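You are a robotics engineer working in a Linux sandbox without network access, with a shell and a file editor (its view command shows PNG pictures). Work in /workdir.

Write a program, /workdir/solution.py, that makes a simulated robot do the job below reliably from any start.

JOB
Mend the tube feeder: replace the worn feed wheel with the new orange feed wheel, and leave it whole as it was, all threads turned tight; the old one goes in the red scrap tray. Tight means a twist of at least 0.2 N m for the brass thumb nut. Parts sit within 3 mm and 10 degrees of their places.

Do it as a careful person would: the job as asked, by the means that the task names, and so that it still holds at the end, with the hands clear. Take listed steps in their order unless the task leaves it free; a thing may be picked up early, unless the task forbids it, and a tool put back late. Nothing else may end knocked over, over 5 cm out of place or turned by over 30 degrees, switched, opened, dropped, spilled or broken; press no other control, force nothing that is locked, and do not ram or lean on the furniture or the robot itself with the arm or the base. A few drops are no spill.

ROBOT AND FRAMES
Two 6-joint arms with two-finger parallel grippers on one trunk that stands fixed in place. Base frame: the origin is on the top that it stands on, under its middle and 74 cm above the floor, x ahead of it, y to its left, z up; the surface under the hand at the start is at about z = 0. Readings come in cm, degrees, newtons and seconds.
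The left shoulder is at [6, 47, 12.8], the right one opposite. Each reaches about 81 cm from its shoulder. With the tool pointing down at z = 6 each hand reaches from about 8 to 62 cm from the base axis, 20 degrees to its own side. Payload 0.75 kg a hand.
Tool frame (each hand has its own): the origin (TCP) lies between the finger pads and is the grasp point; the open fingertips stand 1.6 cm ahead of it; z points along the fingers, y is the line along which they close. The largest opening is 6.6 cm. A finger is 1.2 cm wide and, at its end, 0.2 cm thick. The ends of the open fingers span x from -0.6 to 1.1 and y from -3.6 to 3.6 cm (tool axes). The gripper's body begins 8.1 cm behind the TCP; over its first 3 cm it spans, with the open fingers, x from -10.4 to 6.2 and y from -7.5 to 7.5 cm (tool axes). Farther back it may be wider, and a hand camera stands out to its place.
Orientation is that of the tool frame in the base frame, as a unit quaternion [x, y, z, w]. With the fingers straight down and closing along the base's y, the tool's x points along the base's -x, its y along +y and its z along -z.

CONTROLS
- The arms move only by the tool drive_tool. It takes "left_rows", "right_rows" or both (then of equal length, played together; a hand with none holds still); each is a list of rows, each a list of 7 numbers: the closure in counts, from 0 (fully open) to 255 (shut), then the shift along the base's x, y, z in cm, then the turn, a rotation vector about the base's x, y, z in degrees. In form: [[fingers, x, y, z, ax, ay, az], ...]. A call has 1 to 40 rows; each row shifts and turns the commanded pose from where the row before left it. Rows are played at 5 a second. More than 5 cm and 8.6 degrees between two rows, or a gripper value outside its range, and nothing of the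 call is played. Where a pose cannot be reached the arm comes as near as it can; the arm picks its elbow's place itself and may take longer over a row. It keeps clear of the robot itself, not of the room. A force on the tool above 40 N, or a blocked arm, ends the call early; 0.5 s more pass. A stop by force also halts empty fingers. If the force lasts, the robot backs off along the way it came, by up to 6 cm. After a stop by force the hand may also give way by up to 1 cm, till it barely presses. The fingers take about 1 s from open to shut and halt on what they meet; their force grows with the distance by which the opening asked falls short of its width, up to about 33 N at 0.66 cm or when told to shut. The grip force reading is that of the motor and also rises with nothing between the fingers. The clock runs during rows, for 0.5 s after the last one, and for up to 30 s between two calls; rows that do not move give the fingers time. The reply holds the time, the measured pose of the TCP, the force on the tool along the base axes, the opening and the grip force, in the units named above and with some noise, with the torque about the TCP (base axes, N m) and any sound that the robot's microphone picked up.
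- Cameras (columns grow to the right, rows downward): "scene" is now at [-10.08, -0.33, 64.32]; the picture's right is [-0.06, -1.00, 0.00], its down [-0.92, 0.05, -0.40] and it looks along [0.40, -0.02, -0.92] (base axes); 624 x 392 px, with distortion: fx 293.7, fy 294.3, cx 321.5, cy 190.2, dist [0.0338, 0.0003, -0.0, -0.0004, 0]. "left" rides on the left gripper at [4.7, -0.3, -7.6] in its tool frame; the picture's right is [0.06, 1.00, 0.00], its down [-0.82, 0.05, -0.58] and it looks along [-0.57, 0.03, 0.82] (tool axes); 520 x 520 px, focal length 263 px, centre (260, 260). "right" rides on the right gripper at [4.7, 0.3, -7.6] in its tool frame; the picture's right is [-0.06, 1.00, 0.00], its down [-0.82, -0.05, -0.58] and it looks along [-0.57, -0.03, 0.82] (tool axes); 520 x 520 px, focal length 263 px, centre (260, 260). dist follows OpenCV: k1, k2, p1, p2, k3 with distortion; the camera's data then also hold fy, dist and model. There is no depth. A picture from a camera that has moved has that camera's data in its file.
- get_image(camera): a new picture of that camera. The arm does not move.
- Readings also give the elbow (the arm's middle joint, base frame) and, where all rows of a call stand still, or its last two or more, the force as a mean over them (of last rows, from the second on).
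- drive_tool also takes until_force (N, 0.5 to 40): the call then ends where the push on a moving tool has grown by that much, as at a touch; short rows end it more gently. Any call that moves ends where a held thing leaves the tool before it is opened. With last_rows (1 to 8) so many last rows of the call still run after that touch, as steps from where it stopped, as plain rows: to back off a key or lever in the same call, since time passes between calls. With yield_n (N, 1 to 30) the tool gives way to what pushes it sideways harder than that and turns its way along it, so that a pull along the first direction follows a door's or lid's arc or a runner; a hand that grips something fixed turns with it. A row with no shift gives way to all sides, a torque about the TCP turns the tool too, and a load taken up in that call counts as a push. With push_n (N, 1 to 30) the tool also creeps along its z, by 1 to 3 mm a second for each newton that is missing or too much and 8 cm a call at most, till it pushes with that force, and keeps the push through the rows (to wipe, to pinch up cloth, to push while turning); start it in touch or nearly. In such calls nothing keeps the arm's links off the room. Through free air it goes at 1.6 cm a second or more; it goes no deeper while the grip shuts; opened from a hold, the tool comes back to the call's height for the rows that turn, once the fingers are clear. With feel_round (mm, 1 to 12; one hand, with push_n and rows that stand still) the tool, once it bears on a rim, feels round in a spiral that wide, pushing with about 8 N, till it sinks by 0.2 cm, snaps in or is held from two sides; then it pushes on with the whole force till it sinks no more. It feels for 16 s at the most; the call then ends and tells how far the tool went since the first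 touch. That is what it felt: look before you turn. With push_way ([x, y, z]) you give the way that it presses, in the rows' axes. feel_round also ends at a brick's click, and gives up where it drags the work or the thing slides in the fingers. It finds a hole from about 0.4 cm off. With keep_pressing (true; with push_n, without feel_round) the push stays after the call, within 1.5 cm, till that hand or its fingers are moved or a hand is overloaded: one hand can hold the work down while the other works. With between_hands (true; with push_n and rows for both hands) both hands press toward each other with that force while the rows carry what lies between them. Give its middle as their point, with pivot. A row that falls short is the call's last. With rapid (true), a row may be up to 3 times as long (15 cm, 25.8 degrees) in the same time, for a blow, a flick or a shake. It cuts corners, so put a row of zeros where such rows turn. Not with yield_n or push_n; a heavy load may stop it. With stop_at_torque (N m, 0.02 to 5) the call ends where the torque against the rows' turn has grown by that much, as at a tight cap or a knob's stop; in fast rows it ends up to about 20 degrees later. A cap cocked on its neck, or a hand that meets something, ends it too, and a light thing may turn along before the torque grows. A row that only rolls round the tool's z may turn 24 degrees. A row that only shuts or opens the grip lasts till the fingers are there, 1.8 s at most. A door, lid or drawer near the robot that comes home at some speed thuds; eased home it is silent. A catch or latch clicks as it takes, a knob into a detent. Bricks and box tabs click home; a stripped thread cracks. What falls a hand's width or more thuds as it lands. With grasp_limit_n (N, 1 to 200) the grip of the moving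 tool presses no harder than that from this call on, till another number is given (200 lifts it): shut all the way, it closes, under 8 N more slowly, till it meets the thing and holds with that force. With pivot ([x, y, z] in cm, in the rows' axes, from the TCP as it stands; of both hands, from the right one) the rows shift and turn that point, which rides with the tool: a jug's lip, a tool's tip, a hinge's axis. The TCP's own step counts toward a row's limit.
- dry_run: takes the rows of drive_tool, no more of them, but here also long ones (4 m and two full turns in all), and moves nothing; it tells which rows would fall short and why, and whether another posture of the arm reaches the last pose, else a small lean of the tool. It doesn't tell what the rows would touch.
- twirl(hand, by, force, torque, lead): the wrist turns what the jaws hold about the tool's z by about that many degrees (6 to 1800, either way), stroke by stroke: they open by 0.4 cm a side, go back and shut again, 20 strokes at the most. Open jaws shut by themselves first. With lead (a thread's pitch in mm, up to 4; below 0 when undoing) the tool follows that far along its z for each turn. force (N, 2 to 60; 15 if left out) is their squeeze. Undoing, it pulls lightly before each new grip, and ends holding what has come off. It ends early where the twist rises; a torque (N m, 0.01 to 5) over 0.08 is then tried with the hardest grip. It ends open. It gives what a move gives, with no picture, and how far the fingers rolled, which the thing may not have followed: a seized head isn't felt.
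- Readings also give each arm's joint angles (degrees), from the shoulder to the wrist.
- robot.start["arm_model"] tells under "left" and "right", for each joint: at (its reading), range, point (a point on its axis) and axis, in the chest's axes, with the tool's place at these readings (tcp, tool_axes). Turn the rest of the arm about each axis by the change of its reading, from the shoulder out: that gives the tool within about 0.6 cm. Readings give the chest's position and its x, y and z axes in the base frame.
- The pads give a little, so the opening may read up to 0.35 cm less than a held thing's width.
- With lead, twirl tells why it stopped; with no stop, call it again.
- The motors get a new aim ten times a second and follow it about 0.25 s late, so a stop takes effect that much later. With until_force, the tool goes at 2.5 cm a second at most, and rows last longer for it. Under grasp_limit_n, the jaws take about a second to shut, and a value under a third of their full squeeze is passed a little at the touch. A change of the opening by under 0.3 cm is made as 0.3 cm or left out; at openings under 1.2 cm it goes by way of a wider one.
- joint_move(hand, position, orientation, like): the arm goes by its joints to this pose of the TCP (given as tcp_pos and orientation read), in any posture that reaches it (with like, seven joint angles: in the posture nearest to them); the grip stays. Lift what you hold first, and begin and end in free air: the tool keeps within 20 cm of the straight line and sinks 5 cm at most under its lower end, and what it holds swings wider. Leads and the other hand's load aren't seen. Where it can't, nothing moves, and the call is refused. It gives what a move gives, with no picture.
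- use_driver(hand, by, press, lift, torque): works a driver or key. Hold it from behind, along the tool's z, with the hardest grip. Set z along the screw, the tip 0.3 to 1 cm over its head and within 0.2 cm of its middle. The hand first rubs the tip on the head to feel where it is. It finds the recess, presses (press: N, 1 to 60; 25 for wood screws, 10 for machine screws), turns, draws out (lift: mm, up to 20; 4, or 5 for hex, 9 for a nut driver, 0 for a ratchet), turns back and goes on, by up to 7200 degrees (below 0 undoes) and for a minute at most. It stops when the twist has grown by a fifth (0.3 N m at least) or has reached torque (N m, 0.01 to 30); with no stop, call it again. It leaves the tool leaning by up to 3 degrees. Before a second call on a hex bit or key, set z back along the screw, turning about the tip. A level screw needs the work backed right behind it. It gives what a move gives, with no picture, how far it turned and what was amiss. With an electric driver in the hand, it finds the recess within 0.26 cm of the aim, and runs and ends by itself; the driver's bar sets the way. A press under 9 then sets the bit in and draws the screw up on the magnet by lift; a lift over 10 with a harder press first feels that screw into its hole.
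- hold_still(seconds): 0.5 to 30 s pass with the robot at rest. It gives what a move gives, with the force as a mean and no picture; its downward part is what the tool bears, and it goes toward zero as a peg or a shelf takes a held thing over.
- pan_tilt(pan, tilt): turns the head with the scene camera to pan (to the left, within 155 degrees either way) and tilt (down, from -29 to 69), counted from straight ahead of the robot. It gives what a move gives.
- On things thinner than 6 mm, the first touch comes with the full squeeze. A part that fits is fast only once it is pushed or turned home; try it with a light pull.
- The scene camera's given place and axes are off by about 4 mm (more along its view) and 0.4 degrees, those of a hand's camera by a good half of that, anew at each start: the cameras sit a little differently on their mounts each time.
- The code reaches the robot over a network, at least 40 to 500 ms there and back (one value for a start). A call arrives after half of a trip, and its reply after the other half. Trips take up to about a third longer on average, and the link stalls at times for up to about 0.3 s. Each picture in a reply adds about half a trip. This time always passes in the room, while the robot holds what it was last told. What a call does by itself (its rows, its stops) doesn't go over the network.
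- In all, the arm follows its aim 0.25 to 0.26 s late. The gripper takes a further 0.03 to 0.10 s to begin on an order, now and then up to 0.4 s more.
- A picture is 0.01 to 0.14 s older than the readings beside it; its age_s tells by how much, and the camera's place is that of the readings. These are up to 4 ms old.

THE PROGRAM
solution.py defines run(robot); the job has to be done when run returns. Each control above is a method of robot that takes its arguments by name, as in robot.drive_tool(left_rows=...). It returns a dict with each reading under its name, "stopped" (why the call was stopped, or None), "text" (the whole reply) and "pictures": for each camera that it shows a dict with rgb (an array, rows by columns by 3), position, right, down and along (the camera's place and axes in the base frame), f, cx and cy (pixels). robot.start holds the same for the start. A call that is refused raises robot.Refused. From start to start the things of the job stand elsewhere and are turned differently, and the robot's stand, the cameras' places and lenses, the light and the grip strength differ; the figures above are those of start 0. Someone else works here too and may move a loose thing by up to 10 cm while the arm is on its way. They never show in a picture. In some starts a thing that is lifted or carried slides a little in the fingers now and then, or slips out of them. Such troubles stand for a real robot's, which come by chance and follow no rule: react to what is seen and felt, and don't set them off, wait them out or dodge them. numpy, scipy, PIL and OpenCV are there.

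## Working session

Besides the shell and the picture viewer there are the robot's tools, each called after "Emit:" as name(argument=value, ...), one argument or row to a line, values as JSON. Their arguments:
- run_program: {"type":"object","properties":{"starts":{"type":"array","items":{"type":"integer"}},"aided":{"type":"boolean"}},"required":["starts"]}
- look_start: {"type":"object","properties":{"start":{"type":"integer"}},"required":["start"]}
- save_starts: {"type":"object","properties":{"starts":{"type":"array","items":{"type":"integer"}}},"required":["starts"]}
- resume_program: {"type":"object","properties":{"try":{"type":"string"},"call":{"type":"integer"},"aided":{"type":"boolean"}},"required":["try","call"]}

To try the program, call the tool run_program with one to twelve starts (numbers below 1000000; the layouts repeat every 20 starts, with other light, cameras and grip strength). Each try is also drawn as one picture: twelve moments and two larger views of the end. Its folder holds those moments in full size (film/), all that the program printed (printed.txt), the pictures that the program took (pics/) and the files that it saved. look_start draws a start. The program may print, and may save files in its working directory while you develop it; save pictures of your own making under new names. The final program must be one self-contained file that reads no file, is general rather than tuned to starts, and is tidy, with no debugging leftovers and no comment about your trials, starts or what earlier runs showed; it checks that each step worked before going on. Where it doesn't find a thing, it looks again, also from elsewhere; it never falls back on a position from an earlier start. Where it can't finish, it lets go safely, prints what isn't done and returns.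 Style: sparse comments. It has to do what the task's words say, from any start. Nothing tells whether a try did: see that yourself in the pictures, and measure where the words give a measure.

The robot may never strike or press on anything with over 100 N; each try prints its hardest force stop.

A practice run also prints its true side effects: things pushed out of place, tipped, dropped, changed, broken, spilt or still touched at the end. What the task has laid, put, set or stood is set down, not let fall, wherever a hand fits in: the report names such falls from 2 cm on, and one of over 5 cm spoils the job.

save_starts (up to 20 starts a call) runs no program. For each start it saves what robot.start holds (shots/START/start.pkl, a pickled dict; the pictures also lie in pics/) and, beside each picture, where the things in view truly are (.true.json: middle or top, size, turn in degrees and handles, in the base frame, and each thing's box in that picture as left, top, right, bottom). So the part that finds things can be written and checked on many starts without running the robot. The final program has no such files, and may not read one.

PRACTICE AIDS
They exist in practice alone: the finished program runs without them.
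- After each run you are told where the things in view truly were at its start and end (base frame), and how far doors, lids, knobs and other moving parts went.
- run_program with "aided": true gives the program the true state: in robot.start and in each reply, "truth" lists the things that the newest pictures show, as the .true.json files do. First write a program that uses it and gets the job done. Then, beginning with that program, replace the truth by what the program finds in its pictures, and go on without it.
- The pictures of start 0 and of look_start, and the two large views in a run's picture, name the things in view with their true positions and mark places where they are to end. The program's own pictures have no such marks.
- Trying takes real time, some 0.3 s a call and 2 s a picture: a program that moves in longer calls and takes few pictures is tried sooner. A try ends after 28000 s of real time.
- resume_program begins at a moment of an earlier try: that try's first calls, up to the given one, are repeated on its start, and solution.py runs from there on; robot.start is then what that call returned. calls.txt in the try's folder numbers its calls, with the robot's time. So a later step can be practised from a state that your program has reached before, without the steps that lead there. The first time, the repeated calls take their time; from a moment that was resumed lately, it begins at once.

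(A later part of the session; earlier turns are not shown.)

Emit:
run_program(
  starts=[22,33,30],
  aided=true,
)

```text
start 22: the program ran to its end; ended at 491 s after 374 calls; force stops 0; side effects: none; picture: runs/012_start22/film.png
truly, at the start (base frame, cm): orange feed wheel middle [10.1, 21.9, 1.0], turned 2.0 degrees; orange feed wheel middle [13.0, -2.3, 6.6], turned -90.0 degrees; bearing bridge middle [13.0, 0.0, 9.8], turned -90.0 degrees; brass thumb nut middle [13.0, 8.0, 11.3], turned -90.0 degrees; brass thumb nut middle [13.0, -8.0, 11.3], turned -90.0 degrees; worn feed wheel middle [13.0, 2.3, 6.6], turned -90.0 degrees; scrap top [15.0, -27.0, 0.4], turned -90.0 degrees; leaflet middle [46.8, -11.6, 13.3], turned -103.0 degrees; red scrap tray middle [15.0, -27.0, 1.5], turned -90.0 degrees
truly, at the end (base frame, cm): orange feed wheel middle [10.1, 21.9, 1.0], turned 2.0 degrees; orange feed wheel middle [13.0, -2.3, 6.6], turned -90.0 degrees; bearing bridge middle [13.0, 0.0, 9.8], turned -90.0 degrees; brass thumb nut middle [13.0, 8.0, 11.3], turned -120.0 degrees; brass thumb nut middle [13.0, -8.0, 11.3], turned -90.0 degrees; worn feed wheel middle [13.0, 2.3, 6.6], turned -90.0 degrees; scrap top [15.0, -27.0, 0.4], turned -90.0 degrees; red scrap tray middle [15.0, -27.0, 1.5], turned -90.0 degrees; leaflet middle [46.8, -11.6, 13.3], turned -103.0 degrees
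The feeder is mended.

start 33: the program ran to its end; ended at 347 s after 354 calls; force stops 0; side effects: none; picture: runs/012_start33/film.png
truly, at the start (base frame, cm): orange feed wheel middle [32.9, 6.0, 1.0], turned 1.0 degrees; orange feed wheel middle [18.0, 2.7, 6.6], turned -90.0 degrees; bearing bridge middle [18.0, 5.0, 9.8], turned -90.0 degrees; brass thumb nut middle [18.0, 13.0, 11.3], turned -90.0 degrees; brass thumb nut middle [18.0, -3.0, 11.3], turned -90.0 degrees; worn feed wheel middle [18.0, 7.3, 6.6], turned -90.0 degrees; scrap top [20.0, -22.0, 0.4], turned -90.0 degrees; leaflet middle [47.2, 9.6, 13.3], turned -92.0 degrees; red scrap tray middle [20.0, -22.0, 1.5], turned -90.0 degrees
truly, at the end (base frame, cm): orange feed wheel middle [32.9, 6.0, 1.0], turned 1.0 degrees; orange feed wheel middle [18.0, 2.7, 6.6], turned -90.0 degrees; bearing bridge middle [18.0, 5.0, 9.8], turned -90.0 degrees; brass thumb nut middle [18.0, 13.0, 11.3], turned -113.0 degrees; brass thumb nut middle [18.0, -3.0, 11.3], turned -90.0 degrees; worn feed wheel middle [18.0, 7.3, 6.6], turned -90.0 degrees; scrap top [20.0, -22.0, 0.4], turned -90.0 degrees; red scrap tray middle [20.0, -22.0, 1.5], turned -90.0 degrees; leaflet middle [47.2, 9.6, 13.3], turned -92.0 degrees
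Stopped: it slipped out of the fingers.
Not done: the left thumb nut is not refitted.
Not done: the right thumb nut is not refitted.
Not done: the bridge is not refitted.
Not done: the spacer is not refitted.
Not done: the worn wheel is not in the tray.
Not done: the new wheel is not refitted.

start 30: the program ran to its end; ended at 358 s after 347 calls; force stops 0; side effects: none; picture: runs/012_start30/film.png
truly, at the start (base frame, cm): orange feed wheel middle [30.8, 23.2, 1.0], turned 100.0 degrees; orange feed wheel middle [28.0, -2.3, 6.6], turned -90.0 degrees; bearing bridge middle [28.0, 0.0, 9.8], turned -90.0 degrees; brass thumb nut middle [28.0, 8.0, 11.3], turned -90.0 degrees; brass thumb nut middle [28.0, -8.0, 11.3], turned -90.0 degrees; worn feed wheel middle [28.0, 2.3, 6.6], turned -90.0 degrees; scrap top [30.0, -27.0, 0.4], turned -90.0 degrees; leaflet middle [54.6, 12.9, 13.3], turned -71.0 degrees; red scrap tray middle [30.0, -27.0, 1.5], turned -90.0 degrees
truly, at the end (base frame, cm): orange feed wheel middle [30.8, 23.2, 1.0], turned 100.0 degrees; orange feed wheel middle [28.0, -2.3, 6.6], turned -90.0 degrees; bearing bridge middle [28.0, 0.0, 9.8], turned -90.0 degrees; brass thumb nut middle [28.0, 8.0, 11.3], turned -120.0 degrees; brass thumb nut middle [28.0, -8.0, 11.3], turned -90.0 degrees; worn feed wheel middle [28.0, 2.3, 6.6], turned -90.0 degrees; scrap top [30.0, -27.0, 0.4], turned -90.0 degrees; red scrap tray middle [30.0, -27.0, 1.5], turned -90.0 degrees
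Stopped: it slipped out of the fingers.
Not done: the left thumb nut is not refitted.
Not done: the right thumb nut is not refitted.
Not done: the bridge is not refitted.
Not done: the spacer is not refitted.
Not done: the worn wheel is not in the tray.
Not done: the new wheel is not refitted.
```

```bash
cd /workdir; ls; ls runs | tail -20; wc -l src/*.py dev/*.py; cat dev/t_tight.py
```

```text
__pycache__
build.sh
dev
pics
runs
shots
solution.py
src
start0
view
009_start9
010_start0
010_start1
010_start18
010_start9
011_start22
011_start23
011_start24
011_start25
011_start26
011_start27
011_start28
011_start30
011_start31
011_start32
011_start33
011_start34
012_start22
012_start30
012_start33
   287 src/10_vision.py
   197 src/20_models.py
   103 src/25_find.py
    37 src/30_kin.py
   237 src/40_arm.py
    71 src/50_room.py
   151 src/60_bench.py
   156 src/65_plan.py
   319 src/70_job.py
    13 src/90_run.py
     6 dev/all_scenes.py
    28 dev/ba0.py
    53 dev/ba1.py
    30 dev/ba2.py
    22 dev/cmd1.py
     7 dev/cmd2.py
    17 dev/cmd3.py
     9 dev/cmd4.py
    21 dev/cmd5.py
    20 dev/cmd6.py
    13 dev/col1.py
    24 dev/dv.py
    20 dev/fing.py
    49 dev/fing2.py
    27 dev/fr1.py
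    22 dev/geo1.py
    30 dev/hex1.py
    31 dev/kin1.py
    24 dev/parts1.py
    40 dev/plan1.py
    36 dev/rec.py
    26 dev/scene1.py
    24 dev/shape1.py
    13 dev/show.py
    56 dev/t_dis.py
    31 dev/t_fric.py
    75 dev/t_thr.py
    52 dev/t_tight.py
    25 dev/tray1.py
  2402 total


def mend(self):
    self.get_ready()
    part = self.parts[0]; arm = self.arms[0]; R = self.robot
    home = self.home(part); middle = arm.bearing(home[:3, 3])
    def nut():
        R.get_image(camera="left")
        return [round(t['yaw']) for t in R.truth if 'nut' in t['name'] and t['centre'][1] > self.feeder[1, 3]]
    def mean(n=4):
        v = []
        for _ in range(n):
            arm.send(arm.jaw_rows(0 if arm.grip > 250 else NUT_GAP) * 2); v.append(arm.twist)
        return np.array(v)
    def regrip(hold, yaw=100):
        arm.send(arm.jaw_rows(NUT_GAP) + arm.roll_rows(NUT_GAP, middle + yaw - arm.yaw))
        self.track(arm)
        arm.settle(upright(home[:3, 3] + hold * Z, arm.yaw), 0.08, 0.1)
        arm.jaws(0)
        say("regrip", arm.tool[:3, 3] - home[:3, 3], arm.width, R.log[-1][2]['left_grip_force'], nut())
    arm.jaws(NUT_GAP)
    self.travel(arm, upright(home[:3, 3] + 3 * Z, 0)); self.track(arm)
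    arm.settle(upright(home[:3, 3] + 1.25 * Z, 0)); self.track(arm)
    for _ in range(3):
        arm.send(arm.roll_rows(NUT_GAP, -8)); say("free", mean())
    regrip(1.15)
    say("--- initial, tighten")
    for _ in range(5):
        arm.send(arm.roll_rows(0, -5)); say("step", round(arm.yaw), mean(), nut())
    say("--- loosen")
    for _ in range(12):
        arm.send(arm.roll_rows(0, 8)); say("step", round(arm.yaw), mean(3), nut())
    regrip(1.15)
    say("--- tighten")
    for _ in range(20):
        arm.send(arm.roll_rows(0, -7)); say("step", round(arm.yaw), mean(3), nut())
    for name, hold in (("deep", 0.8), ("deeper", 0.65)):
        regrip(hold)
        say("---", name)
        for _ in range(7):
            arm.send(arm.roll_rows(0, -7)); say("step", round(arm.yaw), mean(3), nut())
    for hold in (1.15, 0.8):
        regrip(hold, 0)
        arm.send(arm.roll_rows(0, 100)); say("loosened", nut())
        regrip(hold)
        arm.send(arm.roll_rows(0, -200)); say("fast", hold, mean(3), nut())
    regrip(0.8, 0)
    arm.send(arm.roll_rows(0, 100)); say("loosened", nut())
    o = R.twirl(hand="left", by=300, force=60, torque=0.35)
    say(o['text'][-600:], nut())
    o = R.hold_still(seconds=2); say(o['left_torque'])
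Job.mend = mend
```

```bash
cd /workdir; for s in 22 33 30; do echo "=== $s"; grep -n "free\|regrip\|step\|---\|fast\|loosened\|twirl" runs/012_start$s/log.txt | cut -c1-200 | head -120; done
```

```text
=== 22
28:[35 p9] free [0.04 0.06 0.07 0.07]
29:[40 p9] free [0.04 0.08 0.07 0.04]
30:[45 p9] free [0.03 0.05 0.04 0.03]
32:[50 p11] regrip [-0.01 -0.01  1.26] 2.67 32.7 [-90]
33:[50 p11] --- initial, tighten
34:[56 p12] step 15 [0.12 0.11 0.11 0.08] [-94]
35:[62 p13] step 10 [0.12 0.09 0.14 0.12] [-99]
36:[68 p14] step 5 [0.22 0.17 0.16 0.16] [-104]
37:[74 p15] step 0 [0.22 0.22 0.21 0.17] [-109]
38:[80 p16] step -5 [0.26 0.24 0.24 0.2 ] [-111]
39:[80 p16] --- loosen
40:[85 p17] step 1 [-0.21 -0.13 -0.13] [-110]
41:[90 p18] step 9 [-0.15 -0.08 -0.12] [-105]
42:[95 p19] step 17 [-0.13 -0.13 -0.11] [-97]
43:[100 p20] step 25 [-0.13 -0.11 -0.12] [-89]
44:[105 p21] step 34 [-0.12 -0.15 -0.12] [-81]
45:[110 p22] step 42 [-0.11 -0.14 -0.11] [-73]
46:[115 p23] step 50 [-0.02 -0.04 -0.07] [-65]
47:[120 p24] step 57 [-0.1  -0.11 -0.1 ] [-57]
48:[125 p25] step 66 [-0.13 -0.12 -0.1 ] [-49]
49:[130 p26] step 74 [-0.12 -0.07 -0.11] [-41]
50:[135 p27] step 82 [-0.1  -0.11 -0.15] [-33]
51:[140 p28] step 90 [-0.1  -0.09 -0.07] [-24]
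53:[147 p30] regrip [-0.04 -0.03  1.16] 2.7 33.0 [-24]
54:[147 p30] --- tighten
55:[152 p31] step 15 [0.13 0.12 0.12] [-31]
56:[157 p32] step 8 [0.06 0.1  0.09] [-38]
57:[162 p33] step 1 [0.1  0.08 0.09] [-45]
58:[167 p34] step -6 [0.07 0.09 0.09] [-52]
59:[172 p35] step -13 [0.07 0.11 0.06] [-59]
60:[177 p36] step -20 [0.09 0.08 0.09] [-66]
61:[182 p37] step -27 [0.12 0.08 0.08] [-73]
62:[187 p38] step -34 [0.12 0.08 0.07] [-80]
63:[192 p39] step -41 [0.12 0.09 0.08] [-87]
64:[197 p40] step -48 [0.11 0.12 0.12] [-94]
65:[202 p41] step -55 [0.19 0.16 0.14] [-101]
66:[207 p42] step -62 [0.21 0.18 0.18] [-106]
67:[212 p43] step -69 [0.19 0.19 0.17] [-106]
68:[217 p44] step -76 [0.28 0.23 0.15] [-109]
69:[222 p45] step -83 [0.24 0.17 0.17] [-109]
70:[227 p46] step -90 [0.3  0.2  0.18] [-110]
71:[232 p47] step -97 [0.27 0.22 0.18] [-111]
72:[237 p48] step -104 [0.27 0.24 0.2 ] [-111]
73:[242 p49] step -110 [0.39 0.24 0.24] [-114]
74:[247 p50] step -117 [0.26 0.25 0.24] [-114]
76:[254 p52] regrip [0.05 0.01 0.97] 2.7 33.0 [-114]
77:[254 p52] --- deep
78:[259 p53] step 13 [0.27 0.22 0.21] [-115]
79:[264 p54] step 6 [0.26 0.22 0.24] [-115]
80:[269 p55] step -1 [0.28 0.22 0.27] [-115]
81:[274 p56] step -8 [0.26 0.21 0.22] [-115]
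82:[279 p57] step -15 [0.31 0.3  0.24] [-116]
83:[284 p58] step -22 [0.31 0.24 0.24] [-116]
84:[289 p59] step -29 [0.29 0.25 0.21] [-116]
86:[295 p61] regrip [-0.08 -0.04  0.6 ] 2.67 32.6 [-116]
87:[295 p61] --- deeper
88:[300 p62] step 13 [0.2  0.15 0.16] [-117]
89:[305 p63] step 6 [0.22 0.17 0.19] [-119]
90:[310 p64] step -1 [0.22 0.16 0.18] [-120]
91:[315 p65] step -8 [0.28 0.29 0.24] [-121]
92:[320 p66] step -15 [0.21 0.18 0.21] [-121]
93:[325 p67] step -22 [0.23 0.18 0.2 ] [-122]
94:[330 p68] step -29 [0.33 0.27 0.3 ] [-123]
96:[335 p70] regrip [ 0.01 -0.02  1.16] 2.7 33.5 [-123]
97:[337 p71] loosened [-122]
99:[342 p73] regrip [-0.01 -0.07  1.1 ] 2.7 32.7 [-122]
100:[347 p74] fast 1.15 [0.35 0.24 0.28] [-123]
102:[352 p76] regrip [ 0.01 -0.01  0.83] 2.7 33.1 [-123]
103:[354 p77] loosened [-122]
105:[359 p79] regrip [0.03 0.   0.78] 2.7 33.5 [-122]
106:[364 p80] fast 0.8 [0.32 0.32 0.27] [-122]
108:[369 p82] regrip [0.   0.   0.83] 2.7 32.9 [-122]
109:[371 p83] loosened [-121]
110:[372 p83] twirl STOPPED the twist at the wrist rose to the torque asked for
=== 33
29:[39 p9] free [0.05 0.03 0.02 0.05]
30:[44 p9] free [0.04 0.05 0.03 0.01]
31:[49 p9] free [0.04 0.04 0.05 0.03]
33:[57 p11] regrip [ 0.03 -0.01  0.97] 2.65 33.1 [-90]
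34:[57 p11] --- initial, tighten
35:[63 p12] step 24 [0.1  0.06 0.07 0.1 ] [-94]
36:[69 p13] step 20 [0.19 0.13 0.09 0.12] [-99]
37:[75 p14] step 15 [0.21 0.17 0.16 0.17] [-104]
38:[81 p15] step 10 [0.22 0.12 0.12 0.12] [-105]
39:[87 p16] step 5 [0.28 0.24 0.17 0.16] [-107]
40:[87 p16] --- loosen
41:[92 p17] step 11 [-0.19 -0.14 -0.12] [-100]
42:[97 p18] step 19 [-0.12 -0.11 -0.14] [-93]
43:[102 p19] step 27 [-0.12 -0.13 -0.1 ] [-85]
44:[107 p20] step 35 [-0.09 -0.09 -0.12] [-77]
45:[112 p21] step 43 [-0.07 -0.11 -0.11] [-68]
46:[117 p22] step 51 [-0.1  -0.1  -0.14] [-61]
47:[122 p23] step 60 [-0.07 -0.02 -0.04] [-52]
48:[127 p24] step 67 [-0.13 -0.1  -0.1 ] [-45]
49:[132 p25] step 75 [-0.04 -0.11 -0.07] [-36]
50:[137 p26] step 83 [-0.07 -0.12 -0.12] [-29]
51:[142 p27] step 91 [-0.06 -0.06 -0.08] [-21]
52:[147 p28] step 99 [-0.11 -0.09 -0.04] [-13]
54:[154 p30] regrip [-0.03 -0.04  1.11] 2.7 33.2 [-13]
55:[154 p30] --- tighten
56:[159 p31] step 24 [0.05 0.12 0.13] [-19]
57:[164 p32] step 17 [0.11 0.12 0.11] [-26]
58:[169 p33] step 10 [0.06 0.08 0.1 ] [-34]
59:[174 p34] step 3 [0.13 0.09 0.12] [-40]
60:[179 p35] step -4 [0.11 0.1  0.11] [-47]
61:[184 p36] step -11 [0.08 0.12 0.08] [-55]
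62:[189 p37] step -18 [0.11 0.1  0.11] [-61]
63:[194 p38] step -25 [0.09 0.11 0.02] [-68]
64:[199 p39] step -32 [0.05 0.04 0.07] [-76]
65:[204 p40] step -39 [0.13 0.12 0.1 ] [-82]
66:[209 p41] step -46 [0.1  0.08 0.12] [-89]
67:[214 p42] step -53 [0.16 0.13 0.13] [-96]
68:[219 p43] step -60 [0.16 0.15 0.15] [-103]
69:[224 p44] step -67 [0.22 0.16 0.17] [-106]
70:[229 p45] step -73 [0.31 0.24 0.22] [-108]
71:[234 p46] step -81 [0.25 0.21 0.17] [-110]
72:[239 p47] step -88 [0.23 0.19 0.2 ] [-111]
73:[244 p48] step -94 [0.31 0.25 0.22] [-111]
74:[249 p49] step -102 [0.25 0.22 0.2 ] [-111]
75:[254 p50] step -108 [0.33 0.25 0.22] [-112]
77:[261 p52] regrip [0.05 0.03 0.83] 2.7 33.0 [-112]
78:[261 p52] --- deep
79:[266 p53] step 22 [0.28 0.2  0.21] [-112]
80:[271 p54] step 15 [0.29 0.25 0.24] [-113]
81:[276 p55] step 8 [0.28 0.24 0.21] [-113]
82:[281 p56] step 1 [0.33 0.23 0.23] [-114]
83:[286 p57] step -5 [0.37 0.29 0.28] [-114]
84:[291 p58] step -13 [0.27 0.23 0.22] [-114]
85:[296 p59] step -20 [0.34 0.3  0.31] [-115]
87:[305 p61] regrip [ 0.01 -0.    0.67] 2.7 32.4 [-115]
88:[305 p61] --- deeper
89:[310 p62] step 23 [0.44 0.31 0.25] [-116]
90:[315 p63] step 15 [0.28 0.24 0.21] [-116]
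91:[320 p64] step 9 [0.37 0.29 0.22] [-116]
92:[325 p65] step 1 [0.27 0.19 0.18] [-116]
93:[330 p66] step -5 [0.31 0.25 0.27] [-117]
94:[335 p67] step -12 [0.34 0.28 0.25] [-117]
95:[340 p68] step -19 [0.36 0.28 0.27] [-117]
97:[350 p70] regrip [-0.01  0.05  1.39] 2.7 32.5 [-117]
=== 30
28:[36 p9] free [0.04 0.06 0.08 0.05]
29:[41 p9] free [0.09 0.07 0.06 0.02]
30:[46 p9] free [0.04 0.06 0.06 0.07]
32:[53 p11] regrip [0.01 0.   1.16] 2.71 33.1 [-90]
33:[53 p11] --- initial, tighten
34:[59 p12] step 34 [0.15 0.12 0.12 0.13] [-95]
35:[65 p13] step 29 [0.17 0.14 0.14 0.11] [-100]
36:[71 p14] step 24 [0.17 0.19 0.18 0.16] [-104]
37:[77 p15] step 20 [0.34 0.22 0.21 0.2 ] [-107]
38:[83 p16] step 14 [0.26 0.25 0.18 0.17] [-109]
39:[83 p16] --- loosen
40:[88 p17] step 20 [-0.18 -0.12 -0.12] [-104]
41:[93 p18] step 29 [-0.11 -0.04 -0.09] [-96]
42:[98 p19] step 36 [-0.11 -0.09 -0.08] [-89]
43:[103 p20] step 45 [-0.11 -0.07 -0.09] [-80]
44:[108 p21] step 53 [-0.12 -0.09 -0.07] [-72]
45:[113 p22] step 61 [-0.03 -0.09 -0.09] [-65]
46:[118 p23] step 69 [-0.06 -0.07 -0.03] [-57]
47:[123 p24] step 77 [-0.1  -0.07 -0.08] [-48]
48:[128 p25] step 85 [-0.11 -0.11 -0.09] [-40]
49:[133 p26] step 93 [-0.05 -0.08 -0.07] [-32]
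50:[138 p27] step 101 [-0.09 -0.08 -0.08] [-24]
51:[143 p28] step 109 [-0.1  -0.1  -0.07] [-17]
53:[149 p30] regrip [0.01 0.05 1.07] 2.68 32.9 [-17]
54:[149 p30] --- tighten
55:[154 p31] step 34 [0.12 0.14 0.09] [-23]
56:[159 p32] step 27 [0.12 0.09 0.08] [-30]
57:[164 p33] step 20 [0.07 0.09 0.1 ] [-37]
58:[169 p34] step 13 [0.04 0.06 0.06] [-44]
59:[174 p35] step 6 [0.13 0.08 0.1 ] [-51]
60:[179 p36] step -1 [0.12 0.09 0.12] [-58]
61:[184 p37] step -8 [0.06 0.08 0.03] [-65]
62:[189 p38] step -15 [0.09 0.08 0.09] [-72]
63:[194 p39] step -23 [0.05 0.02 0.01] [-79]
64:[199 p40] step -29 [0.11 0.08 0.12] [-85]
65:[204 p41] step -36 [0.14 0.11 0.08] [-92]
66:[209 p42] step -43 [0.16 0.16 0.1 ] [-99]
67:[214 p43] step -50 [0.2  0.18 0.15] [-104]
68:[219 p44] step -56 [0.31 0.25 0.18] [-108]
69:[224 p45] step -63 [0.3  0.28 0.23] [-112]
70:[229 p46] step -71 [0.28 0.21 0.19] [-112]
71:[234 p47] step -78 [0.28 0.23 0.24] [-113]
72:[239 p48] step -85 [0.19 0.15 0.17] [-113]
73:[244 p49] step -91 [0.32 0.23 0.2 ] [-117]
74:[249 p50] step -98 [0.22 0.21 0.19] [-117]
76:[259 p52] regrip [-0.06 -0.05  1.01] 2.68 33.2 [-117]
77:[259 p52] --- deep
78:[264 p53] step 32 [0.33 0.27 0.29] [-118]
79:[269 p54] step 25 [0.29 0.3  0.23] [-118]
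80:[274 p55] step 18 [0.28 0.25 0.27] [-118]
81:[279 p56] step 10 [0.19 0.19 0.2 ] [-118]
82:[284 p57] step 3 [0.16 0.2  0.15] [-118]
83:[289 p58] step -4 [0.37 0.33 0.33] [-118]
84:[294 p59] step -11 [0.42 0.42 0.37] [-118]
86:[301 p61] regrip [0.02 0.02 0.57] 2.66 32.3 [-118]
87:[301 p61] --- deeper
88:[306 p62] step 32 [0.28 0.28 0.28] [-119]
89:[311 p63] step 26 [0.27 0.24 0.27] [-119]
90:[316 p64] step 19 [0.33 0.3  0.24] [-119]
91:[321 p65] step 11 [0.37 0.3  0.31] [-119]
92:[326 p66] step 4 [0.29 0.26 0.25] [-119]
93:[331 p67] step -3 [0.33 0.31 0.29] [-120]
94:[336 p68] step -10 [0.52 0.41 0.35] [-120]
96:[343 p70] regrip [-0.05  0.02  1.18] 2.66 32.7 [-120]
```

```bash
cd /workdir; tail -30 runs/012_start22/log.txt | cut -c1-400; ls runs/012_start22; tail -12 runs/012_start33/log.txt | cut -c1-300; cat runs/012_start33/printed.txt | tail -5; tail -8 runs/012_start33/calls.txt | cut -c1-300
```

```text
[347 p74] fast 1.15 [0.35 0.24 0.28] [-123]
[349 p75] look left True 0.79 375 [-0.02 -0.01 -0.01  0.24  0.05  0.32] at [-0.09  7.8  12.4 ] -81 O[10.1,21.9,1.0]/2/0 O[13.0,-2.3,6.6]/-90/0 B[13.0,0.0,9.8]/-90/0 N[13.0,8.0,11.3]/-123/0 N[13.0,-8.0,11.3]/-90/0 W[13.0,2.3,6.6]/-90/0 T[15.0,-27.0,1.5]/-90/0
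[352 p76] regrip [ 0.01 -0.01  0.83] 2.7 33.1 [-123]
[354 p77] loosened [-122]
[356 p78] look left True 0.85 226 [ 0.01  0.04  0.01 -0.09 -0.01 -0.06] at [ 0.12  8.14 12.12] 21 O[10.1,21.9,1.0]/2/0 O[13.0,-2.3,6.6]/-90/0 B[13.0,0.0,9.8]/-90/0 N[13.0,8.0,11.3]/-122/0 N[13.0,-8.0,11.3]/-90/0 W[13.0,2.3,6.6]/-90/0 T[15.0,-27.0,1.5]/-90/0
[359 p79] regrip [0.03 0.   0.78] 2.7 33.5 [-122]
[364 p80] fast 0.8 [0.32 0.32 0.27] [-122]
[366 p81] look left True 0.8 376 [-0.02 -0.07  0.02  0.07  0.01  0.03] at [-0.2   7.7  12.08] -81 O[10.1,21.9,1.0]/2/0 O[13.0,-2.3,6.6]/-90/0 B[13.0,0.0,9.8]/-90/0 N[13.0,8.0,11.3]/-122/0 N[13.0,-8.0,11.3]/-90/0 W[13.0,2.3,6.6]/-90/0 T[15.0,-27.0,1.5]/-90/0
[369 p82] regrip [0.   0.   0.83] 2.7 32.9 [-122]
[371 p83] loosened [-121]
[372 p83] twirl STOPPED the twist at the wrist rose to the torque asked for
[373 p84] 4.8, -8.2]
left_elbow: [8.3, 35.49, 41.09]
right_tcp_pos: [19.44, -35.91, 26.49]
right_orientation: [-0.004, 1.0, 0.005, -0.003]
right_force: [0.0, -0.4, 0.1]
right_mean force: [0.01, 0.02, 0.05]
right_torque: [-0.01, 0.01, -0.01]
right_gripper_width: 6.6
right_grip_force: 0.1
right_joint angles: [38.7, -34.5, 0.0, 113.8, 0.8, 100.7, 38.4]
right_elbow: [-3.42, -54.61, 40.91]
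chest position: [0.01, -0.02, 12.79]
chest axes: [[1.0, 0.0, 0.0], [0.0, 1.0, 0.0], [0.0, 0.0, 1.0]]
head pan, tilt: [-0.1, 63.0]
fingers rolled: 44.0
strokes: 2
stopped: the twist at the wrist rose to the torque asked for [-120]
[374 p84] [0.01, 0.03, -0.03]
[374 p84] END robot 491s real 823s
calls.txt
film
film.png
log.pkl
log.txt
pics
printed.txt
solution.py
[310 p62] step 23 [0.44 0.31 0.25] [-116]
[315 p63] step 15 [0.28 0.24 0.21] [-116]
[320 p64] step 9 [0.37 0.29 0.22] [-116]
[325 p65] step 1 [0.27 0.19 0.18] [-116]
[330 p66] step -5 [0.31 0.25 0.27] [-117]
[335 p67] step -12 [0.34 0.28 0.25] [-117]
[340 p68] step -19 [0.36 0.28 0.27] [-117]
[342 p69] look left True 0.85 355 [-0.03 -0.06 -0.01  0.32 -0.17 -0.47] at [-0.07  7.8  11.96] -71 O[32.9,6.0,1.0]/1/0 O[18.0,2.7,6.6]/-90/0 B[18.0,5.0,9.8]/-90/0 N[18.0,13.0,11.3]/-117/0 N[18.0,-3.0,11.3]/-90/0 W[18.0,7.3,6.6]/-90/0 T[20.0,-22.0,1.5]/-90/0
[350 p70] regrip [-0.01  0.05  1.39] 2.7 32.5 [-117]
[351 p70] drive_tool STOPPED stopped in row 5 (left hand): the held thing left the tool; the commanded pose is now the measured one
[353 p70] travel left [20. 35. 26.] 0 via None 26.0
[354 p70] END robot 347s real 579s
Not done: the right thumb nut is not refitted.
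Not done: the bridge is not refitted.
Not done: the spacer is not refitted.
Not done: the worn wheel is not in the tray.
Not done: the new wheel is not refitted.
347 335.7 s drive_tool
348 336.7 s drive_tool
349 338.0 s drive_tool
350 338.2 s get_image
351 340.6 s drive_tool
352 341.9 s drive_tool
353 342.1 s dry_run
354 346.9 s drive_tool
```

```bash
cd /workdir; cat src/40_arm.py src/50_room.py
```

```text
# ---------------------------------------------------------------- one arm

class Trouble(Exception):
    """A step can't be done."""


class Lost(Trouble):
    """The held part has left the fingers."""


def counts(width):
    return int(round(np.interp(width, (0, 1.0, 1.9, 3.0, 4.0, 5.0, 6.6), (255, 220, 180, 140, 100, 60, 0))))


class Arm:
    """Moves by true poses: joint offsets are learnt from pictures, sag and friction are fed forward."""

    PLAY = np.array([0.24, 0.62, 0.38, 0.08, 0.04, 0.22])
    REACH = 59.8

    def __init__(self, robot, side):
        self.robot, self.side = robot, side
        self.sign = 1 if side == "left" else -1
        self.chain = Chain(robot.start, side)
        self.grip = 0
        self.error = np.zeros(12)
        self.local = np.square([0.3, 0.3, 0.2, 0.4, 0.4, 0.4])
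        self.doubt = np.diag(np.r_[np.square([1.5, 0.6, 0.8, 3, 3, 3]), self.local])
        self.mount = self.part = None
        self.rest = upright((20, 35 * self.sign, 26), 0)
        self.take(robot.start)
        self.last_seen = self.read
        self.slack, self.sag = np.zeros(6), np.array([0, -0.5, -0.75, 0, 0, 0])
        self.aim = self.chain.forward(self.q + self.sag)[0]
        if norm(turn_of(self.aim[:3, :3] @ DOWN.T)) < 3:
            self.aim[:3, :3] = DOWN
        self.sag = self.chain.solve(self.aim, self.q)[0] - self.q

    def take(self, reply):
        side = self.side
        self.read = pose(reply[side + "_tcp_pos"], Rotation.from_quat(reply[side + "_orientation"]).as_matrix())
        self.q = self.chain.solve(self.read, np.array(reply[side + "_joint angles"])[self.chain.used])[0]
        self.width = reply[side + "_gripper_width"]
        self.drag, self.push = norm(reply[side + "_force"][:2]), reply[side + "_force"][2]
        self.twist = -float(np.dot(reply[side + "_torque"], self.read[:3, 2]))

    def touches(self):
        return abs(self.push) > 6.5 or self.drag > 14

    def true_at(self, q):
        return moved(self.chain.forward(q + self.error[:6])[0], self.error[6:])

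    @property
    def tool(self):
        return self.true_at(self.q)

    def bearing(self, p):
        return np.degrees(np.arctan2(*(p - self.chain.shoulder)[1::-1]))

    def heading(self, T):
        """The tool's yaw, counted within the wrist's range."""
        middle = self.bearing(T[:3, 3])
        return middle + wrap(yaw_of(T) - middle)

    @property
    def yaw(self):
        return self.heading(self.tool)

    def stretch(self, T):
        return norm(apply(T, (0, 0, -20)) - self.chain.shoulder)

    def within(self, T):
        """The pose, drawn toward the shoulder as far as it needs to be reached."""
        way = (self.chain.shoulder - T[:3, 3]) * (1, 1, 0)
        while self.stretch(T) > self.REACH:
            T = pose(0.2 * way / norm(way)) @ T
        return T

    def joints_for(self, T, near):
        q, ok = self.chain.solve(moved(T, -self.error[6:]), near + self.error[:6])
        q = q - self.error[:6]
        return q, ok and bool(((q > self.chain.limits[:, 0] + 1) & (q < self.chain.limits[:, 1] - 1)).all())

    def learn(self, seen, noise):
        """Take in a tool pose seen in a picture, with its covariance."""
        step = gap_between(self.last_seen, self.read)
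        travel = norm(step[:3]) + norm(step[3:]) / 20
        self.last_seen = self.read
        self.doubt[6:, 6:] += np.diag(self.local) * min(0.002 + travel / 100, 0.3)
        H = np.hstack([self.chain.forward(self.q)[1], np.eye(6)])
        K = self.doubt @ H.T @ np.linalg.inv(H @ self.doubt @ H.T + noise)
        start = self.error.copy()
        for _ in range(3):
            self.error = start + K @ (gap_between(self.tool, seen) + H @ (self.error - start))
        self.doubt = self.doubt - K @ H @ self.doubt

    def send(self, rows, free=False, **options):
        """Play rows and keep track of the commanded pose; returns why they were cut short, if they were."""
        before, stopped = self.q, None
        for i in range(0, len(rows), 40):
            part = [[int(row[0]), *map(float, row[1:])] for row in rows[i:i + 40]]
            reply = self.robot.drive_tool(**{self.side + "_rows": part}, **options)
            self.take(reply)
            self.grip = part[-1][0]
            for row in part:
                self.aim = moved(self.aim, np.array(row[1:]))
            stopped = reply["stopped"] or ("out of reach" if "out of reach" in reply["text"] else None)
            if stopped:
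                self.aim = self.chain.forward(self.q + self.sag)[0]
                break
        lag, step = self.chain.solve(self.aim, self.q)[0] - self.q, self.q - before
        self.slack = np.clip(lag - self.sag, -self.PLAY, self.PLAY)
        if free and not stopped and not self.touches():
            self.slack += 0.7 * (np.sign(self.slack) * self.PLAY - self.slack) * (step * np.sign(self.slack) > 0.1)
            self.sag = lag - self.slack
        if stopped and "left the tool" in stopped:
            raise Lost("it slipped out of the fingers")
        return stopped

    def jaw_rows(self, width):
        return [[counts(width), 0, 0, 0, 0, 0, 0]]

    def roll_rows(self, width, by, rise=0.0):
        """Rows that turn the wrist's last joint alone."""
        n = int(abs(by) / 23.5) + 1
        return [[counts(width), *(-self.aim[:3, 2] * rise / n), *(-self.aim[:3, 2] * by / n)]] * n

    def rise_rows(self, width, by):
        n = int(abs(by) / 0.5) + 1
        return [[counts(width), *(-self.aim[:3, 2] * by / n), 0, 0, 0]] * n

    def jaws(self, width):
        self.send(self.jaw_rows(width) * 2)

    def between(self, A, B, step):
        spin = self.heading(B) - self.heading(A)
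        gap = gap_between(moved(A, np.r_[0, 0, 0, spin * Z]), B)
        n = int(max(norm(gap[:3]) / step, (abs(spin) + norm(gap[3:])) / 7.5)) + 1
        return [moved(moved(A, np.r_[0, 0, 0, spin * s * Z]), gap * s) for s in np.arange(1, n + 1) / n]

    def commands(self, goals, step):
        """The poses to ask for, so as to go along straight lines through true poses; None where out of reach."""
        path, q = [], self.q
        for A, B in zip([self.tool, *goals], goals):
            for T in self.between(A, B, step):
                q, ok = self.joints_for(T, q)
                if not ok:
                    return None
                path.append(q)
            path.append(q)
        q, slack, poses = self.q, self.slack, []
        for i, goal in enumerate(path):
            ahead = path[min(i + 2, len(path) - 1)] - q
            slack = slack + (np.sign(ahead) * self.PLAY - slack) * np.clip(np.abs(ahead) / 0.06, 0, 1)
            poses.append(self.chain.forward(goal + self.sag + slack)[0])
            q = goal
        return poses

    def can(self, *goals):
        poses = self.commands(goals, 4)
        if poses is None:
            return False
        poses = poses[::-(len(poses) // 40 + 1)][::-1]
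        rows = [[self.grip, *map(float, gap_between(A, B))] for A, B in zip([self.aim] + poses, poses)]
        try:
            return "every row is in reach" in self.robot.dry_run(**{self.side + "_rows": rows})["text"]
        except self.robot.Refused:
            return False

    def glide(self, *goals, step=2.5, free=True):
        poses = self.commands(goals, step)
        if poses is None:
            raise Trouble(f"the {self.side} arm can't reach {goals[-1][:3, 3].round(1)}")
        rows = []
        for A, B in zip([self.aim] + poses, poses):
            gap = gap_between(A, B)
            parts = int(max(norm(gap[:3]) / 4.8, norm(gap[3:]) / 8.4)) + 1
            rows += [[self.grip, *(gap / parts)]] * parts
        stopped = self.send(rows, free)
        if stopped:
            raise Trouble(f"the {self.side} arm was stopped: {stopped}")

    def settle(self, goal, near=0.06, height=0.15, tries=6, free=True):
        for _ in range(tries):
            gap = gap_between(self.tool, goal)
            if norm(gap[:2]) < near and abs(gap[2]) < height and norm(gap[3:]) < 0.8:
                return
            if self.push > 6.5:
                goal, gap[2] = raised(goal, max(-gap[2], 0) + 0.15), height
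            self.glide(raised(goal, -gap[2]) if abs(gap[2]) < 0.7 * height else goal, step=0.8, free=free)

    def lower(self, goal, beyond=0.5, step=0.4, force=7):
        """Go down toward goal till the tool bears on something; returns how far over the goal it rests."""
        asked = self.tool[2, 3] - goal[2, 3]
        while asked > -beyond:
            asked = max(asked - step, -beyond)
            self.glide(raised(goal, asked), step=0.3, free=False)
            left = self.tool[2, 3] - goal[2, 3]
            say("  lower", round(asked, 2), round(left, 2), self.push, gap_between(goal, self.tool)[:2])
            if left - asked > 0.6 or left - asked > 0.25 and self.push > force:
                break
        return self.tool[2, 3] - goal[2, 3]

    def relax(self):
        self.glide(self.tool, free=False)

    def comes_up(self):
        """Pull lightly on what the fingers hold, and go back if it stays."""
        start, asked = self.tool[2, 3], 0.0
        for by in [0.8] + [0.3] * 8:
            self.send(self.rise_rows(0, by) + self.jaw_rows(0))
            asked += by
            say("  pull", round(asked, 2), round(self.tool[2, 3] - start, 2), self.push, self.width)
            if self.tool[2, 3] - start > 0.55:
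                return True
            if self.push < -16:
                break
        self.send(self.rise_rows(0, -min(asked, 1.2)))
        return False

    def grips(self, part):
        return abs(self.width - part.shape.width + 0.1) < 0.4

    def picture(self):
        pic = Picture(self.robot.get_image(camera=self.side)["pictures"][self.side])
        if self.mount is None:
            given = inv(self.read) @ pic.given
            fit = fit_edges(pic, inv(given), lambda eye: finger_edges(self.width), (8, 5, 3, 2, 1, 0.7),
                            (0.2, 0.2, 0.25, 0.15, 0.15, 0.15), given[:3, 3])
            say("mount", self.side, round(fit.share, 2), gap_between(given, inv(fit.pose)))
            if fit.share < 0.5:
                raise Trouble(f"the {self.side} camera doesn't show the fingers clearly")
            self.mount = inv(fit.pose)
        mask_fingers(pic, self.mount, self.width)
        return pic


# ---------------------------------------------------------------- room to move

class Block:
    """A prism with rounded corners that stands on the table; it may lean toward its x (cm a cm)."""

    def __init__(self, T, half, radius, top, lean=0.0):
        T, self.top = level(T, 0), top
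        a = np.radians(np.arange(0, 360, 30))
        n = np.c_[np.cos(a), np.sin(a)]
        planes = np.vstack([np.c_[n, -lean * n[:, 0], -np.abs(n) @ half[:2] - radius], (0, 0, 1, -top)])
        self.planes = planes / norm(planes[:, :3], axis=1, keepdims=True) @ inv(T)
        foot = np.c_[np.sign(n + 1e-6) * half[:2] + radius * n, 0 * a]
        self.hull = apply(T, np.vstack([foot, foot + (lean * top, 0, top)]))


def clearance(points, blocks):
    """The least distance from each set of points to the blocks."""
    each = [(points @ block.planes[:, :3].T + block.planes[:, 3]).max(-1).min(-1) for block in blocks]
    return np.min(each, 0)


@lru_cache
def hand_points(width):
    """Points over the gripper, in the tool's axes."""
    points = []
    for h in (-1.6, -0.6, 0.5, 1.7, 3, 4.5, 6, 7.5):
        near, far, thick = (np.interp(h, (-1.6, 4.5), ends) for ends in ((-0.1, -2.8), (0.9, 2.6), (0.25, 2.8)))
        points += [(x, side * (width / 2 + y), -h) for side in (1, -1) for y in (0, thick)
                   for x in np.linspace(near, far, 2 if h < 0 else 4)]
    for xs, ys, hs in (((-3, 2.5), (-7.5, 7.5), (8, 10.3)), ((4, 6.2), (-1.2, 1.2), (7.5, 9.5)),
                       ((-10.6, -4), (-2.2, 2.2), (9.5, 14)), ((-4, 4), (-4, 4), (15, 23))):
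        xs, ys = (np.linspace(a, b, int((b - a) / 2.6) + 2) for a, b in (xs, ys))
        points += [(x, y, -h) for x in xs for y in ys for h in hs]
    return np.array(points)


def robot_blocks(arms):
    blocks = [Block(pose(), (0, 0), radius, top) for radius, top in ((5.1, 4), (4.7, 6.5), (3.2, 10.3))]
    blocks.append(Block(pose(2.5 * X), (0, 0), 1.7, 55, -0.24))
    for arm in arms:
        T = pose(arm.chain.shoulder)
        blocks += [Block(T, (0, 0), 11, 2.5), Block(T, (0, 0), 8.5, 18), Block(pose(-14 * X) @ T, (8, 6), 0, 7)]
    return blocks


def feeder_blocks(T, good):
    sizes = [(0, 0, (4.5, 11.8), 0, 1.3), (0, 0, (4.15, 9.66), 0, DECK), (7.5, -4.5, (3.5, 2.1), 0, 4.5),
             (0, good, (0, 0), 2.2, 7.6), (0, good, (0, 0), 1.0, 9.2)]
    for s in (1, -1):
        sizes += [(3.5 * s, 0, (0.6, 0.45), 0, 7.0), (0, POST * s, (0, 0), 0.8, 11.2), (0, SHAFT * s, (0, 0), 0.5, 10.4)]
    return [Block(T @ pose((x, y, 0)), *size) for x, y, *size in sizes]


class Part:
    """where: feeder, table, tray, hand or lost; place: its pose when it lies; held: its pose in the tool's axes."""

    def __init__(self, name, shape, home=None, where="feeder"):
        self.name, self.shape, self.home, self.where = name, shape, home, where
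        self.place = self.held = None
        self.handled = False

    def block(self):
        return Block(self.place, self.shape.half, self.shape.radius, self.place[2, 3] + self.shape.half[2])


def whole_feeder(good):
    """The parts in the order in which they come off."""
    return [Part("left thumb nut", NUT, (0, POST, 11.3)), Part("right thumb nut", NUT, (0, -POST, 11.3)),
            Part("bridge", BRIDGE, (0, 0, 9.8)), Part("spacer", SPACER, (0, -good, 8.4)), Part("worn wheel", WORN, (0, -good, 6.6))]
```

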